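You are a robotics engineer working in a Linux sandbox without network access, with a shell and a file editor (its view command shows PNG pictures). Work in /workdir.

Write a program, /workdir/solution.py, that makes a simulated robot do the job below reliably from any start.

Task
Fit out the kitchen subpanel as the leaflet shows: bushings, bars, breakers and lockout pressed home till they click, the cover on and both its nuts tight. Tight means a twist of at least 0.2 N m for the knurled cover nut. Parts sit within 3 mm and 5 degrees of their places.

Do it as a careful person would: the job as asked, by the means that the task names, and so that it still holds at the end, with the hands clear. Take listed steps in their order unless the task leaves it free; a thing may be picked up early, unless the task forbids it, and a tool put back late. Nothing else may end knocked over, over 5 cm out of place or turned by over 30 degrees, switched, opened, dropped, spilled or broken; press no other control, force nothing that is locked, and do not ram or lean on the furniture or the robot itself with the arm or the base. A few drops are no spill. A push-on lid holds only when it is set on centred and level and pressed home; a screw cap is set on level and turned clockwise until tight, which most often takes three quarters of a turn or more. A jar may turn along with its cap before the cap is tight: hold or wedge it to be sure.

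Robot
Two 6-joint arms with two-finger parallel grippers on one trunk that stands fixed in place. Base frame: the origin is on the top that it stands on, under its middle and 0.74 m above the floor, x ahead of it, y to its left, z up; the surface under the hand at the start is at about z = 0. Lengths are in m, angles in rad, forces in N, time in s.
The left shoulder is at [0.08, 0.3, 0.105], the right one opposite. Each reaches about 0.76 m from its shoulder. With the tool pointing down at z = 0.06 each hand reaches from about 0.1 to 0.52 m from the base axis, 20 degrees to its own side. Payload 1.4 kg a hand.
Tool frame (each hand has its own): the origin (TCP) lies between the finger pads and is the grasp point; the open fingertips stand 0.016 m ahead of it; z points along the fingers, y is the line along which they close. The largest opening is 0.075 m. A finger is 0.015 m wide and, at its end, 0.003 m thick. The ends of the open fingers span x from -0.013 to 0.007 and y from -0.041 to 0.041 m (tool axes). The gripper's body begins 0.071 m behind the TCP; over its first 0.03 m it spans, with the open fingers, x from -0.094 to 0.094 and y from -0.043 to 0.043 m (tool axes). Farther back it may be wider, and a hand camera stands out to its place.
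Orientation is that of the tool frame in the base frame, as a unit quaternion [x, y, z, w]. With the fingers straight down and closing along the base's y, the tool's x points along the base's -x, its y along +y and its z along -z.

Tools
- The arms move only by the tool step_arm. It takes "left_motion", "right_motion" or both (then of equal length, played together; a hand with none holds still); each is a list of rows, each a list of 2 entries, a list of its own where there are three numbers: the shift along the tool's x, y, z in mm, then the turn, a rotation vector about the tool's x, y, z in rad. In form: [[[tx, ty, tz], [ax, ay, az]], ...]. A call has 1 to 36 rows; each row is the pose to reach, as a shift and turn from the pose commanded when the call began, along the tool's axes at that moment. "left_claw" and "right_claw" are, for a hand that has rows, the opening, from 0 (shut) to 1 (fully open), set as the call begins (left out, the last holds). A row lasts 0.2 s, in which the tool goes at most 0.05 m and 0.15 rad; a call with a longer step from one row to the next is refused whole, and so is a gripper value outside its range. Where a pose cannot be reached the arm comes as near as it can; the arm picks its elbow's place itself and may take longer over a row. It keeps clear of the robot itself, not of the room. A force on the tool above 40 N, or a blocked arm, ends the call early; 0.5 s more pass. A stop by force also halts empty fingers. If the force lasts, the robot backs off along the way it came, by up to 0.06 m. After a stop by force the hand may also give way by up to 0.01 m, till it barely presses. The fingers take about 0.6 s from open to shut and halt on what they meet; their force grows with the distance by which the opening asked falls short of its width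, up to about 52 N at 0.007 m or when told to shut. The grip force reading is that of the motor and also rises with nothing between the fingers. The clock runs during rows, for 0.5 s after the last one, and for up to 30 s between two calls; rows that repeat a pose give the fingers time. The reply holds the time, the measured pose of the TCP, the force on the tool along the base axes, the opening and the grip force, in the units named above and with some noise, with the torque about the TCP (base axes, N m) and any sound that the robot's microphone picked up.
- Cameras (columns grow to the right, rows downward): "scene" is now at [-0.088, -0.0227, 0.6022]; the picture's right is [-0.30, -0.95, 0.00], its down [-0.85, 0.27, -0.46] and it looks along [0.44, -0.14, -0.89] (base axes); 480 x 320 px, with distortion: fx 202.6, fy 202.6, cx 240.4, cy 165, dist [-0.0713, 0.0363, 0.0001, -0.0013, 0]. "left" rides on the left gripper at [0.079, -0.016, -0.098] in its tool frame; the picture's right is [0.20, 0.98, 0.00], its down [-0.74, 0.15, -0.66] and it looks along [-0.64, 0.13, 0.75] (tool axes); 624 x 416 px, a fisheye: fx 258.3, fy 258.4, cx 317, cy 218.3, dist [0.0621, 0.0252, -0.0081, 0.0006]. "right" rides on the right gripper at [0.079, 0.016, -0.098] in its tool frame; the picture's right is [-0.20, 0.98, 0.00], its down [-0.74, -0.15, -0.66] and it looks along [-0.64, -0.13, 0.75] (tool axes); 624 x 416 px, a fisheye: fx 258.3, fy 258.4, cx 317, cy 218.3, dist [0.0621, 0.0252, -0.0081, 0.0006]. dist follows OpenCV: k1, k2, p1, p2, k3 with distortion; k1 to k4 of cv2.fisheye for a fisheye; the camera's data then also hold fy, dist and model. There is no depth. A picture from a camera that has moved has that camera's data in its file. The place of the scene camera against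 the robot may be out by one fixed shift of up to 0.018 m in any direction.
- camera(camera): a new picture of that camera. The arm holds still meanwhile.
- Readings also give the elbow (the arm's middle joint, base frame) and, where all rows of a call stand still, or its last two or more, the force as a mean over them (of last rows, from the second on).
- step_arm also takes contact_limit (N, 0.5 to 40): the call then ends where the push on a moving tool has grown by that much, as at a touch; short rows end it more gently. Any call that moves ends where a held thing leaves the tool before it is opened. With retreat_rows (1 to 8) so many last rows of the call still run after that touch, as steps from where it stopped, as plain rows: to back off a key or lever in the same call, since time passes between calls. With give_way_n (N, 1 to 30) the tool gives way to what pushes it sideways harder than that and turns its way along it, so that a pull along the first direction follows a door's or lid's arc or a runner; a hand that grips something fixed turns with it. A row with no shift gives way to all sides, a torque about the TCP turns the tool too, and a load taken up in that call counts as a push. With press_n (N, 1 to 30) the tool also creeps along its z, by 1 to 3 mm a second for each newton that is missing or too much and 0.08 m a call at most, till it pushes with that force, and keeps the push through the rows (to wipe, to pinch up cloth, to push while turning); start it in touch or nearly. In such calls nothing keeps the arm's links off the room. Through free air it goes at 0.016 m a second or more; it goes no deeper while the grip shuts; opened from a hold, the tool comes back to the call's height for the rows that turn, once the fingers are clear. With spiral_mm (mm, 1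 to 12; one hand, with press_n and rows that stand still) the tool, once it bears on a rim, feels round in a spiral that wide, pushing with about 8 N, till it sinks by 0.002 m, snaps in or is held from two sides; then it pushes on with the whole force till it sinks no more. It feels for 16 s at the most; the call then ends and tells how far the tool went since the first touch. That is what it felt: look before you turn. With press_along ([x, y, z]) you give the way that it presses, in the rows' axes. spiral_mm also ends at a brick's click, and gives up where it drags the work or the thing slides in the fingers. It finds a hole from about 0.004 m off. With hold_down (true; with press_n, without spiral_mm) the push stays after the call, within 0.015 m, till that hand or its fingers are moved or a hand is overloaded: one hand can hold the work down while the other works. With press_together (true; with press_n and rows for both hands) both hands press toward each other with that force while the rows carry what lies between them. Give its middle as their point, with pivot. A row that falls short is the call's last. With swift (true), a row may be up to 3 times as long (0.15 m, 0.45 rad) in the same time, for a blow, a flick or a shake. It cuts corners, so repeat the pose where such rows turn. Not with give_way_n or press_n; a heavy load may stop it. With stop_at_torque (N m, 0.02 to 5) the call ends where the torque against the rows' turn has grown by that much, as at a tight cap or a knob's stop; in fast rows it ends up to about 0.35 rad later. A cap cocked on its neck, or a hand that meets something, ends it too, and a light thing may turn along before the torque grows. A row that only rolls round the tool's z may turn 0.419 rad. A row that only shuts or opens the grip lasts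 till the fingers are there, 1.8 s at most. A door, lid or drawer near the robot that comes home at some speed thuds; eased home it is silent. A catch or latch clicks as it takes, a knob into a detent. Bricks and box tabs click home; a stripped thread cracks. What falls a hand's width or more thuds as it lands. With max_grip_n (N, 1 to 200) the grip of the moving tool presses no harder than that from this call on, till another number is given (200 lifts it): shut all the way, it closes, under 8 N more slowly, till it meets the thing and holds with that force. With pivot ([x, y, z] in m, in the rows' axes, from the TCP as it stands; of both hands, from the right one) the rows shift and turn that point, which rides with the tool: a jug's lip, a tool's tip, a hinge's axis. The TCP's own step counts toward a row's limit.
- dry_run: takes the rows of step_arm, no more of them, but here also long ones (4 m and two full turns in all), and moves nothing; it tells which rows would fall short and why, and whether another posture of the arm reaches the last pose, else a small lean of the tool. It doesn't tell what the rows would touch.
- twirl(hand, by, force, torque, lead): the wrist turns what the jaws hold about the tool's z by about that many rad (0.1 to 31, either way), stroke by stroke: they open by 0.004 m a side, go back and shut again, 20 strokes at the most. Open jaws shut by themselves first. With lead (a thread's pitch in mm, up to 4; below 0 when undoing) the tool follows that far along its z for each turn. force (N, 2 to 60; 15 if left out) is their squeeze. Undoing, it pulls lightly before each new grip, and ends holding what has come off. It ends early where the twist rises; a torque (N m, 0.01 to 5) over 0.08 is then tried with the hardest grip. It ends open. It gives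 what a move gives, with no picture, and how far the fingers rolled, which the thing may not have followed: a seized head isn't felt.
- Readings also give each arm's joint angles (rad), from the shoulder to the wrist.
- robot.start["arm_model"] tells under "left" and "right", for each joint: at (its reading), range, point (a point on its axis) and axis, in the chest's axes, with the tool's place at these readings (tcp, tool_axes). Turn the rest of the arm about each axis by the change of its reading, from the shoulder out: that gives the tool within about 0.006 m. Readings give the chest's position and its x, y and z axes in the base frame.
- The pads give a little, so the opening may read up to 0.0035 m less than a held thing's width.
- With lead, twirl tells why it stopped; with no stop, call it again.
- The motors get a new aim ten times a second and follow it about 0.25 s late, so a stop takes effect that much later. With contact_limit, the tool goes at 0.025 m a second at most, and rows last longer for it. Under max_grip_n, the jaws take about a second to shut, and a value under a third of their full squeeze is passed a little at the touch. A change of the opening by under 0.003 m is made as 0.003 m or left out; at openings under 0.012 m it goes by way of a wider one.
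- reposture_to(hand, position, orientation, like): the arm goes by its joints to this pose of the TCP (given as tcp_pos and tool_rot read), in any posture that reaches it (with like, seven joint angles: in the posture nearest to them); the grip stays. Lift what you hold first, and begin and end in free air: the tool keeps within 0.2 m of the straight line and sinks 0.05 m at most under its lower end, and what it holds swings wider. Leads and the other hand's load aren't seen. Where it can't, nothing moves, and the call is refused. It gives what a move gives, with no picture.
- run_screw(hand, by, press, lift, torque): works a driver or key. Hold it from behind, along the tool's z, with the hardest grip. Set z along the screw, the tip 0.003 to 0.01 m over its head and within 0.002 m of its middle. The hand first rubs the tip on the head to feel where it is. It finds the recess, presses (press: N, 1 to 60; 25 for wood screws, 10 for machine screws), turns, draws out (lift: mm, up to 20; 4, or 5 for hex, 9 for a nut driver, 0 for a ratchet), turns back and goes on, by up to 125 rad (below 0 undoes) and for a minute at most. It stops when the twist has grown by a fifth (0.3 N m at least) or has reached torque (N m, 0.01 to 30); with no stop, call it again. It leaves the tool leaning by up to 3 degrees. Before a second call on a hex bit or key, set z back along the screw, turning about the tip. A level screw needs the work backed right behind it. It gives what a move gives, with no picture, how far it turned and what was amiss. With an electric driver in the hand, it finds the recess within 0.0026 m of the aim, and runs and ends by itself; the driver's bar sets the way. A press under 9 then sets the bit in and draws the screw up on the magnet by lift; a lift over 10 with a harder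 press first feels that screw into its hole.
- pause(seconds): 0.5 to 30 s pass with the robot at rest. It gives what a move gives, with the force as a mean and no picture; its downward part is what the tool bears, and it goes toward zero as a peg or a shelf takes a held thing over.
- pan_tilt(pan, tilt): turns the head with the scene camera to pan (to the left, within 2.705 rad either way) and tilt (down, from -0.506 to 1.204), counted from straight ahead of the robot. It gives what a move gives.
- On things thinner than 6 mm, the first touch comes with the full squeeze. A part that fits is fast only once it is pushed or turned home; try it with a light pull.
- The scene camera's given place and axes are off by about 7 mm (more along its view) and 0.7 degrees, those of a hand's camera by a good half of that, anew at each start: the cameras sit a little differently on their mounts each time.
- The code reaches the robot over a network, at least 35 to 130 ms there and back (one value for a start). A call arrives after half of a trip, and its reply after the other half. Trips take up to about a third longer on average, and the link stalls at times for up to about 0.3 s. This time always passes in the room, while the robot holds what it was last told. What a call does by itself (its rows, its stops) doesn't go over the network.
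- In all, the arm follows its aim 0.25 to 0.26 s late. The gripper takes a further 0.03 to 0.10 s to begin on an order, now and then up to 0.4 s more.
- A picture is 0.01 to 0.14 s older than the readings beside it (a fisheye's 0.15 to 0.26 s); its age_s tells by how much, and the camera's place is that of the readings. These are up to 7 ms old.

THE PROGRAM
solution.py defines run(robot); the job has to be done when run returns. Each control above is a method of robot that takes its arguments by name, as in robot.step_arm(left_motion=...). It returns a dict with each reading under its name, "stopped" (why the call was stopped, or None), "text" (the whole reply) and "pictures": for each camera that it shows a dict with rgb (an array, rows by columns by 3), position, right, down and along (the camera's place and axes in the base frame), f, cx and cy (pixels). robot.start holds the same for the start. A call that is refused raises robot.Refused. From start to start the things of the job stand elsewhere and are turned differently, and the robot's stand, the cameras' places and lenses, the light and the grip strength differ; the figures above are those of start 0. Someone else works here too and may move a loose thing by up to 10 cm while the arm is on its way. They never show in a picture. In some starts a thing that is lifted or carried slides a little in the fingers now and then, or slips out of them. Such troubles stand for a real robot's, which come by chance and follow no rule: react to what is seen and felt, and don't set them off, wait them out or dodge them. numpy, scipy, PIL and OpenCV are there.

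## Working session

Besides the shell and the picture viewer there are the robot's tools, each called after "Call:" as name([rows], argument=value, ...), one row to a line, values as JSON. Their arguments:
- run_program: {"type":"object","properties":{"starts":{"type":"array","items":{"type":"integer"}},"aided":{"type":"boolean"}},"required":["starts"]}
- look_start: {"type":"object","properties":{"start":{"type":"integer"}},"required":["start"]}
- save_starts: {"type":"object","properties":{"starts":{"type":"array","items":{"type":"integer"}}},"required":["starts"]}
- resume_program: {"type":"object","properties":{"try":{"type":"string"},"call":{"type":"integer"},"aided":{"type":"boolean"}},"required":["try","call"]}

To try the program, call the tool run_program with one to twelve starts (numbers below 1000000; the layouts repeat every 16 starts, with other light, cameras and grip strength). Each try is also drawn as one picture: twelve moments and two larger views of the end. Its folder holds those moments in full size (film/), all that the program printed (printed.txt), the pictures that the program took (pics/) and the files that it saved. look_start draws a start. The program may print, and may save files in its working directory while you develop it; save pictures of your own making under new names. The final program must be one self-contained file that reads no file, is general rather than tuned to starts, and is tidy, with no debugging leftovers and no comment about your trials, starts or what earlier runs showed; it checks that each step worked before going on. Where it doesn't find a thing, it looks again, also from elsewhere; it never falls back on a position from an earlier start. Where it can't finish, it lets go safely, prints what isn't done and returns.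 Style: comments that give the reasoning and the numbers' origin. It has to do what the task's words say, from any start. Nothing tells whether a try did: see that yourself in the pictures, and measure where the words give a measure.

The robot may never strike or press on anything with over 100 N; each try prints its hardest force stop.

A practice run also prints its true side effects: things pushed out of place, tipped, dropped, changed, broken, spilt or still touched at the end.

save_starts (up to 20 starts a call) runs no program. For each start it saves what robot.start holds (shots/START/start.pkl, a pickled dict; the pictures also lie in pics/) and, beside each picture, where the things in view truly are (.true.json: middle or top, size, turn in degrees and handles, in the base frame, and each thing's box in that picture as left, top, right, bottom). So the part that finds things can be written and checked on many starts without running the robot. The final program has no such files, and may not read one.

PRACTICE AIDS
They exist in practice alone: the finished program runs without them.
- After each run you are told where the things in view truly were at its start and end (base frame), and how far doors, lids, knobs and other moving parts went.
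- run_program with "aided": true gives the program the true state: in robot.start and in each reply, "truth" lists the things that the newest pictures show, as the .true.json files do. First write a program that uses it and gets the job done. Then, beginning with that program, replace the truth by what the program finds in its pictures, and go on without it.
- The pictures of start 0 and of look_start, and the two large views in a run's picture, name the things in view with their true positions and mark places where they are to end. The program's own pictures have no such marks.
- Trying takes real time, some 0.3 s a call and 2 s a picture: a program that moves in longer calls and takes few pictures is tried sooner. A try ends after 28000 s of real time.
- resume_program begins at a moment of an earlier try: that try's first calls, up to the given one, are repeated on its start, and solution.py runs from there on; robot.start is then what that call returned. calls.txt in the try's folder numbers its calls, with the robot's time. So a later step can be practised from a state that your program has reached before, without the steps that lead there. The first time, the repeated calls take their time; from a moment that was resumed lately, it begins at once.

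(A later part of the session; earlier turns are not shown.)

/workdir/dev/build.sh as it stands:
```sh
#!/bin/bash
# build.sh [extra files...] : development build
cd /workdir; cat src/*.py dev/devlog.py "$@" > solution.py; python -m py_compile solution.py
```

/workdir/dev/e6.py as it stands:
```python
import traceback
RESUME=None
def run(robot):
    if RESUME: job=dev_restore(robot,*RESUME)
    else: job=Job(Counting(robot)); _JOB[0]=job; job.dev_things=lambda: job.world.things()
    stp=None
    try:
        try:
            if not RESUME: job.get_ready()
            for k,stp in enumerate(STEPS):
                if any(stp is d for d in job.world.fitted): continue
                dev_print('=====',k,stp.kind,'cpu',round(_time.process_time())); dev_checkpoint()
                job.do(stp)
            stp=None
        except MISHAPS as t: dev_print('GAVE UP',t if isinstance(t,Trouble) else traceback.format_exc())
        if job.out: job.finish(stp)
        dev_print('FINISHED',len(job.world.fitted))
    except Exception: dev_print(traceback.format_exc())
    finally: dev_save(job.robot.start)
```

Call:
run_program(starts=[237,241,222,226,243,236])

```text
start 237: the program ran to its end; ended at 291 s after 156 calls; force stops 0; side effects: none; picture: runs/040_start237/film.png
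truly, at the start (base frame, m): subpanel cover middle [0.268, 0.164, 0.015], turned -99.0 degrees; cable bushing middle [0.196, -0.365, 0.011], turned -93.0 degrees; cable bushing middle [0.198, -0.465, 0.011], turned -55.0 degrees; cable bushing middle [0.178, -0.518, 0.011], turned -90.0 degrees; cable bushing middle [0.196, -0.596, 0.011], turned -124.0 degrees; white neutral bar middle [0.549, 0.016, 0.011], turned -68.0 degrees; green ground bar middle [0.52, 0.129, 0.011], turned -95.0 degrees; wide main breaker middle [0.435, -0.398, 0.034], turned -72.0 degrees; yellow topped breaker middle [0.332, -0.543, 0.034], turned -77.0 degrees; blue topped breaker middle [0.31, -0.38, 0.034], turned -86.0 degrees; white topped breaker middle [0.549, -0.561, 0.034], turned -89.0 degrees; yellow topped breaker middle [0.422, -0.482, 0.034], turned -106.0 degrees; yellow topped breaker middle [0.413, -0.613, 0.034], turned -83.0 degrees; blue topped breaker middle [0.318, -0.474, 0.034], turned -100.0 degrees; knurled cover nut middle [0.428, 0.12, 0.007], turned -56.0 degrees; knurled cover nut middle [0.62, 0.009, 0.007], turned -82.0 degrees
truly, at the end (base frame, m): subpanel cover middle [0.268, 0.164, 0.015], turned -99.0 degrees; cable bushing middle [0.196, -0.365, 0.011], turned -93.0 degrees; white neutral bar middle [0.3, -0.148, 0.031], turned -90.0 degrees; green ground bar middle [0.3, -0.252, 0.031], turned -90.0 degrees; wide main breaker middle [0.435, -0.398, 0.034], turned -72.0 degrees; yellow topped breaker middle [0.332, -0.543, 0.034], turned -77.0 degrees; blue topped breaker middle [0.31, -0.38, 0.034], turned -86.0 degrees; white topped breaker middle [0.549, -0.561, 0.034], turned -89.0 degrees; yellow topped breaker middle [0.422, -0.482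, 0.034], turned -106.0 degrees; yellow topped breaker middle [0.413, -0.613, 0.034], turned -83.0 degrees; blue topped breaker middle [0.318, -0.474, 0.034], turned -100.0 degrees; knurled cover nut middle [0.428, 0.12, 0.007], turned -56.0 degrees; knurled cover nut middle [0.62, 0.009, 0.007], turned -82.0 degrees; leaflet middle [0.625, -0.27, 0.133], turned -97.0 degrees

start 241: the program ran to its end; ended at 415 s after 224 calls; force stops 0; side effects: none; picture: runs/040_start241/film.png
truly, at the start (base frame, m): subpanel cover middle [0.309, 0.168, 0.015], turned -99.0 degrees; cable bushing middle [0.132, -0.349, 0.011], turned -78.0 degrees; cable bushing middle [0.258, -0.471, 0.011], turned -60.0 degrees; cable bushing middle [0.174, -0.457, 0.011], turned -54.0 degrees; cable bushing middle [0.147, -0.527, 0.011], turned -93.0 degrees; white neutral bar middle [0.551, 0.0, 0.011], turned -91.0 degrees; green ground bar middle [0.516, 0.121, 0.011], turned -68.0 degrees; wide main breaker middle [0.429, -0.396, 0.034], turned -102.0 degrees; yellow topped breaker middle [0.31, -0.532, 0.034], turned -92.0 degrees; blue topped breaker middle [0.32, -0.402, 0.034], turned -79.0 degrees; white topped breaker middle [0.428, -0.597, 0.034], turned -86.0 degrees; yellow topped breaker middle [0.437, -0.485, 0.034], turned -92.0 degrees; yellow topped breaker middle [0.331, -0.624, 0.034], turned -77.0 degrees; blue topped breaker middle [0.344, -0.474, 0.034], turned -97.0 degrees; knurled cover nut middle [0.591, 0.021, 0.007], turned -58.0 degrees; knurled cover nut middle [0.58, 0.113, 0.007], turned -110.0 degrees
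truly, at the end (base frame, m): subpanel cover middle [0.309, 0.168, 0.015], turned -99.0 degrees; cable bushing middle [0.132, -0.349, 0.011], turned -78.0 degrees; cable bushing middle [0.258, -0.471, 0.011], turned -60.0 degrees; white neutral bar middle [0.3, -0.148, 0.031], turned 90.0 degrees; green ground bar middle [0.3, -0.252, 0.031], turned 90.0 degrees; wide main breaker middle [0.429, -0.396, 0.034], turned -102.0 degrees; yellow topped breaker middle [0.31, -0.532, 0.034], turned -92.0 degrees; blue topped breaker middle [0.32, -0.402, 0.034], turned -79.0 degrees; white topped breaker middle [0.428, -0.597, 0.034], turned -86.0 degrees; yellow topped breaker middle [0.437, -0.485, 0.034], turned -92.0 degrees; yellow topped breaker middle [0.331, -0.624, 0.034], turned -77.0 degrees; blue topped breaker middle [0.344, -0.474, 0.034], turned -97.0 degrees; knurled cover nut middle [0.595, 0.021, 0.007], turned -61.0 degrees; knurled cover nut middle [0.58, 0.113, 0.007], turned -110.0 degrees; leaflet middle [0.602, -0.287, 0.133], turned -92.0 degrees

start 222: the program ran to its end; ended at 256 s after 145 calls; force stops 1, the hardest at 43 N; side effects: none; picture: runs/040_start222/film.png
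truly, at the start (base frame, m): subpanel cover middle [0.331, 0.175, 0.015], turned -102.0 degrees; cable bushing middle [0.151, -0.306, 0.011], turned -120.0 degrees; cable bushing middle [0.292, -0.385, 0.011], turned -117.0 degrees; cable bushing middle [0.19, -0.494, 0.011], turned -109.0 degrees; cable bushing middle [0.243, -0.551, 0.011], turned -110.0 degrees; white neutral bar middle [0.486, 0.052, 0.011], turned -91.0 degrees; green ground bar middle [0.539, 0.159, 0.011], turned -125.0 degrees; wide main breaker middle [0.47, -0.326, 0.034], turned -88.0 degrees; yellow topped breaker middle [0.317, -0.531, 0.034], turned -84.0 degrees; blue topped breaker middle [0.378, -0.411, 0.034], turned -104.0 degrees; white topped breaker middle [0.447, -0.598, 0.034], turned -103.0 degrees; yellow topped breaker middle [0.439, -0.496, 0.034], turned -76.0 degrees; yellow topped breaker middle [0.35, -0.606, 0.034], turned -117.0 degrees; blue topped breaker middle [0.341, -0.465, 0.034], turned -96.0 degrees; knurled cover nut middle [0.619, 0.015, 0.007], turned -67.0 degrees; knurled cover nut middle [0.531, 0.04, 0.007], turned -117.0 degrees
truly, at the end (base frame, m): subpanel cover middle [0.331, 0.175, 0.015], turned -102.0 degrees; cable bushing middle [0.151, -0.306, 0.011], turned -120.0 degrees; cable bushing middle [0.292, -0.385, 0.011], turned -117.0 degrees; cable bushing middle [0.19, -0.494, 0.011], turned -109.0 degrees; cable bushing middle [0.243, -0.551, 0.011], turned -110.0 degrees; white neutral bar middle [0.3, -0.148, 0.031], turned -91.0 degrees; green ground bar middle [0.3, -0.252, 0.031], turned -90.0 degrees; wide main breaker middle [0.47, -0.326, 0.034], turned -88.0 degrees; yellow topped breaker middle [0.317, -0.531, 0.034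], turned -84.0 degrees; blue topped breaker middle [0.378, -0.411, 0.034], turned -104.0 degrees; white topped breaker middle [0.447, -0.598, 0.034], turned -103.0 degrees; yellow topped breaker middle [0.439, -0.496, 0.034], turned -76.0 degrees; yellow topped breaker middle [0.35, -0.606, 0.034], turned -117.0 degrees; blue topped breaker middle [0.341, -0.465, 0.034], turned -96.0 degrees; knurled cover nut middle [0.619, 0.015, 0.007], turned -67.0 degrees; knurled cover nut middle [0.531, 0.04, 0.007], turned -117.0 degrees

start 226: the program ran to its end; ended at 348 s after 192 calls; force stops 0; side effects: none; picture: runs/040_start226/film.png
truly, at the start (base frame, m): subpanel cover middle [0.315, 0.158, 0.015], turned -81.0 degrees; cable bushing middle [0.197, -0.277, 0.011], turned -120.0 degrees; cable bushing middle [0.182, -0.394, 0.011], turned -117.0 degrees; cable bushing middle [0.221, -0.474, 0.011], turned -79.0 degrees; cable bushing middle [0.15, -0.52, 0.011], turned -103.0 degrees; white neutral bar middle [0.498, 0.04, 0.011], turned -95.0 degrees; green ground bar middle [0.554, 0.035, 0.011], turned -121.0 degrees; wide main breaker middle [0.425, -0.422, 0.034], turned -105.0 degrees; yellow topped breaker middle [0.343, -0.551, 0.034], turned -90.0 degrees; blue topped breaker middle [0.32, -0.422, 0.034], turned -100.0 degrees; white topped breaker middle [0.46, -0.59, 0.034], turned -117.0 degrees; yellow topped breaker middle [0.487, -0.496, 0.034], turned -104.0 degrees; yellow topped breaker middle [0.358, -0.624, 0.034], turned -91.0 degrees; blue topped breaker middle [0.343, -0.492, 0.034], turned -100.0 degrees; knurled cover nut middle [0.474, -0.07, 0.007], turned -80.0 degrees; knurled cover nut middle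 [0.582, 0.106, 0.007], turned -76.0 degrees
truly, at the end (base frame, m): subpanel cover middle [0.315, 0.158, 0.015], turned -81.0 degrees; cable bushing middle [0.197, -0.277, 0.011], turned -120.0 degrees; cable bushing middle [0.182, -0.394, 0.011], turned -117.0 degrees; cable bushing middle [0.221, -0.474, 0.011], turned -79.0 degrees; white neutral bar middle [0.3, -0.148, 0.031], turned 90.0 degrees; green ground bar middle [0.3, -0.252, 0.031], turned -89.0 degrees; wide main breaker middle [0.425, -0.422, 0.034], turned -105.0 degrees; yellow topped breaker middle [0.343, -0.551, 0.034], turned -90.0 degrees; blue topped breaker middle [0.32, -0.422, 0.034], turned -100.0 degrees; white topped breaker middle [0.46, -0.59, 0.034], turned -117.0 degrees; yellow topped breaker middle [0.487, -0.496, 0.034], turned -104.0 degrees; blue topped breaker middle [0.343, -0.492, 0.034], turned -100.0 degrees; knurled cover nut middle [0.474, -0.07, 0.007], turned -80.0 degrees; knurled cover nut middle [0.582, 0.106, 0.007], turned -76.0 degrees; leaflet middle [0.639, -0.244, 0.133], turned -88.0 degrees

start 243: the program ran to its end; ended at 329 s after 187 calls; force stops 0; side effects: none; picture: runs/040_start243/film.png
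truly, at the start (base frame, m): subpanel cover middle [0.279, 0.16, 0.015], turned -79.0 degrees; cable bushing middle [0.199, -0.358, 0.011], turned -83.0 degrees; cable bushing middle [0.172, -0.46, 0.011], turned -80.0 degrees; cable bushing middle [0.241, -0.462, 0.011], turned -70.0 degrees; cable bushing middle [0.17, -0.535, 0.011], turned -72.0 degrees; white neutral bar middle [0.456, -0.031, 0.011], turned -124.0 degrees; green ground bar middle [0.46, 0.202, 0.011], turned -90.0 degrees; wide main breaker middle [0.471, -0.376, 0.034], turned -97.0 degrees; yellow topped breaker middle [0.323, -0.524, 0.034], turned -87.0 degrees; blue topped breaker middle [0.351, -0.394, 0.034], turned -115.0 degrees; white topped breaker middle [0.418, -0.603, 0.034], turned -129.0 degrees; yellow topped breaker middle [0.476, -0.479, 0.034], turned -66.0 degrees; yellow topped breaker middle [0.322, -0.596, 0.034], turned -89.0 degrees; blue topped breaker middle [0.338, -0.449, 0.034], turned -91.0 degrees; knurled cover nut middle [0.554, 0.054, 0.007], turned -120.0 degrees; knurled cover nut middle [0.649, 0.005, 0.007], turned -60.0 degrees
truly, at the end (base frame, m): subpanel cover middle [0.279, 0.16, 0.015], turned -79.0 degrees; cable bushing middle [0.199, -0.358, 0.011], turned -83.0 degrees; cable bushing middle [0.241, -0.462, 0.011], turned -70.0 degrees; white neutral bar middle [0.3, -0.148, 0.031], turned -90.0 degrees; green ground bar middle [0.3, -0.252, 0.031], turned -89.0 degrees; wide main breaker middle [0.471, -0.376, 0.034], turned -97.0 degrees; yellow topped breaker middle [0.323, -0.524, 0.034], turned -87.0 degrees; blue topped breaker middle [0.351, -0.394, 0.034], turned -115.0 degrees; white topped breaker middle [0.418, -0.603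, 0.034], turned -129.0 degrees; yellow topped breaker middle [0.476, -0.479, 0.034], turned -66.0 degrees; yellow topped breaker middle [0.322, -0.596, 0.034], turned -89.0 degrees; blue topped breaker middle [0.338, -0.449, 0.034], turned -91.0 degrees; knurled cover nut middle [0.554, 0.054, 0.007], turned -120.0 degrees; knurled cover nut middle [0.649, 0.005, 0.007], turned -60.0 degrees; leaflet middle [0.649, -0.263, 0.133], turned -84.0 degrees

start 236: the program ran to its end; ended at 288 s after 170 calls; force stops 1, the hardest at 41 N; side effects: none; picture: runs/040_start236/film.png
truly, at the start (base frame, m): subpanel cover middle [0.273, 0.156, 0.015], turned -92.0 degrees; cable bushing middle [0.212, -0.356, 0.011], turned -84.0 degrees; cable bushing middle [0.167, -0.427, 0.011], turned -66.0 degrees; cable bushing middle [0.121, -0.5, 0.011], turned -59.0 degrees; cable bushing middle [0.297, -0.642, 0.011], turned -66.0 degrees; white neutral bar middle [0.428, 0.112, 0.011], turned -74.0 degrees; green ground bar middle [0.448, 0.22, 0.011], turned -57.0 degrees; wide main breaker middle [0.434, -0.409, 0.034], turned -96.0 degrees; yellow topped breaker middle [0.325, -0.534, 0.034], turned -101.0 degrees; blue topped breaker middle [0.335, -0.421, 0.034], turned -74.0 degrees; white topped breaker middle [0.513, -0.577, 0.034], turned -76.0 degrees; yellow topped breaker middle [0.444, -0.49, 0.034], turned -98.0 degrees; yellow topped breaker middle [0.356, -0.59, 0.034], turned -92.0 degrees; blue topped breaker middle [0.336, -0.484, 0.034], turned -87.0 degrees; knurled cover nut middle [0.432, 0.025, 0.007], turned -81.0 degrees; knurled cover nut middle [0.677, 0.02, 0.007], turned -124.0 degrees
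truly, at the end (base frame, m): subpanel cover middle [0.273, 0.156, 0.015], turned -92.0 degrees; cable bushing middle [0.212, -0.356, 0.011], turned -84.0 degrees; cable bushing middle [0.121, -0.5, 0.011], turned -59.0 degrees; white neutral bar middle [0.3, -0.148, 0.031], turned 91.0 degrees; green ground bar middle [0.3, -0.252, 0.031], turned 90.0 degrees; wide main breaker middle [0.434, -0.409, 0.034], turned -96.0 degrees; yellow topped breaker middle [0.325, -0.534, 0.034], turned -101.0 degrees; blue topped breaker middle [0.335, -0.421, 0.034], turned -74.0 degrees; white topped breaker middle [0.513, -0.577, 0.034], turned -76.0 degrees; yellow topped breaker middle [0.444, -0.49, 0.034], turned -98.0 degrees; yellow topped breaker middle [0.356, -0.59, 0.034], turned -92.0 degrees; blue topped breaker middle [0.336, -0.484, 0.034], turned -87.0 degrees; knurled cover nut middle [0.432, 0.025, 0.007], turned -81.0 degrees; knurled cover nut middle [0.677, 0.02, 0.007], turned -124.0 degrees; handle lockout middle [0.165, -0.595, 0.01], turned 30.0 degrees; leaflet middle [0.615, -0.279, 0.133], turned -87.0 degrees
```

```bash
cd /workdir; for d in runs/040*; do echo $d; grep -h "XX\|GAVE\|TROUBLE\|bar end\|lowered\|DONE\|on top" $d/dev.txt | sed 's/^\[[^]]*\] *//; s/  */ /g; s/\] \[.*/]/' | cut -c1-90; done
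```

```text
runs/040_start222
XX hold error -10.0
bar end -10.0 0.57
XX seat error 2.0
lowered (0, 0) [-0.4 0.2 3.8 0.5 0.1 -0.3]
lowered (0, 0) [-0.6 -0.1 2.2 0.6 0.4 -0.3]
DONE neutral in place 0
XX hold error -10.0
bar end -10.25 0.8
XX seat error 4.0
lowered (0, 0) [-0.5 -0.6 5.1 1.7 -0.2 0.4]
lowered (0, 0) [-0.4 -1.9 5.4 2.1 -0.7 0.1]
lowered (0.0, -1.8) [ 0.3 -3.8 2.9 -0.9 -0.3 0.1]
DONE ground in place 1
runs/040_start226
TROUBLE the neutral isn't where it was
XX hold error 10.0
bar end -10.25 0.5
XX seat error 4.0
lowered (0, 0) [0.2 0.3 4.9 2.6 0.4 0.1]
lowered (0.0, -1.8) [ 0.1 -0.8 4.9 2.3 0.5 0.5]
lowered (0.0, -3.6) [-0.4 -4.7 4.3 -0.5 0.5 0.1]
lowered (0.0, -3.6) [-0.3 -4.6 3. -0.2 0.2 0.1]
DONE neutral in place 1
XX hold error -5.0
bar end -5.25 0.85
XX seat error 2.0
lowered (0, 0) [ 0.1 -1.8 3.8 -0.5 -0. 0.2]
lowered (0, 0) [ 0.3 -1.9 2.6 -1.1 -0.3 -0. ]
DONE ground in place 1
runs/040_start236
XX hold error 10.0
bar end -10.25 0.49
XX seat error -4.0
lowered (0, 0) [0.2 0.3 5.8 0. 0. 0.1]
lowered (0, 0) [-0.6 0.9 4.5 -2.5 1. -0.5]
lowered (0.0, 1.8) [-0.6 3.6 2.7 -0.7 0.8 0.2]
lowered (0.0, 1.8) [-0.4 3.1 1.6 -0.8 0.7 0.1]
DONE neutral in place 1
XX hold error 10.0
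bar end -10.0 0.8
XX seat error -2.0
lowered (0, 0) [-0.3 0.8 2.5 0.5 -0.2 0.1]
DONE ground in place 1
runs/040_start237
TROUBLE the neutral isn't where it was
XX hold error 5.0
bar end 4.5 0.51
XX seat error 4.0
lowered (0, 0) [-0.2 0.7 4.7 3.8 -0. 0.1]
lowered (-0.0, -1.8) [ 0.4 -3.9 1.8 -0.3 -0.5 -0.1]
DONE neutral in place 1
XX hold error 0.0
bar end 0.25 0.83
XX seat error -3.0
lowered (0, 0) [ 0.1 -1.2 5.5 -3.6 -0.2 0.4]
lowered (0.0, 1.8) [ 0.2 2.4 4.9 -0.9 -0.3 0.4]
lowered (0.0, 1.8) [ 0.1 2.2 3.9 -1.1 -0.5 0.2]
DONE ground in place 1
runs/040_start241
TROUBLE the fingers missed the neutral
XX hold error -5.0
bar end -5.5 0.5
XX seat error 3.0
lowered (0, 0) [ 0.1 -1.7 2.1 -0.5 -0.2 0.4]
DONE neutral in place 1
XX hold error 5.0
bar end -4.75 0.83
XX seat error 3.0
lowered (0, 0) [0.2 2.4 5.3 3.7 0.2 0.2]
lowered (0.0, -1.8) [-0.2 -1.8 4.5 1.1 0.6 0. ]
lowered (0.0, -1.8) [-0.3 -2. 3.4 1.1 0.6 -0.2]
DONE ground in place 1
runs/040_start243
TROUBLE the fingers don't get down beside the neutral
XX hold error 5.0
bar end 5.0 0.53
XX seat error 4.0
lowered (0, 0) [-0.6 0. 4.9 3.3 -0.1 -0.1]
lowered (0.0, -1.8) [-0.1 -3.9 3.6 -0.1 -0.4 0.1]
lowered (0.0, -1.8) [-0. -3.5 2.1 -0.2 -0.2 0.3]
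DONE neutral in place 1
XX hold error 0.0
bar end 0.0 0.83
XX seat error -3.0
lowered (0, 0) [-0.1 -1.5 5.1 -3.2 -0.4 -0.1]
lowered (0.0, 1.8) [ 0.4 3.4 2.8 0.6 -0.2 0.2]
DONE ground in place 1
```

```bash
cd /workdir && ls && wc -l src/*.py && cat dev/res.sh dev/final.sh
```

```text
__pycache__
dev
pics
runs
shots
solution.py
src
src_013
src_019
src_025
src_026
src_028
src_031
src_032
src_036
start0
tmp
   164 src/a_geom.py
   199 src/b_shapes.py
   224 src/c_vision.py
   330 src/c_vision2.py
   216 src/d_body.py
   214 src/e_arm.py
   123 src/f_route.py
   129 src/g_grasp.py
    86 src/g_tipped.py
   105 src/h_world.py
   138 src/i_job.py
   688 src/j_job.py
  2616 total
#!/bin/bash
# res.sh [run call] : development build, resuming from a checkpoint if given
cd /workdir; if [ -n "$1" ]; then sed "s/^RESUME=None/RESUME=('$1',$2)/" dev/e6.py > tmp/e6r.py; else cp dev/e6.py tmp/e6r.py; fi; dev/build.sh tmp/e6r.py
#!/bin/bash
# final.sh : the program as delivered
cd /workdir; (cat dev/header.txt; cat src/*.py | grep -v '#DEV$') > solution.py; python -m py_compile solution.py && grep -c "dev_" solution.py; wc -l solution.py
```

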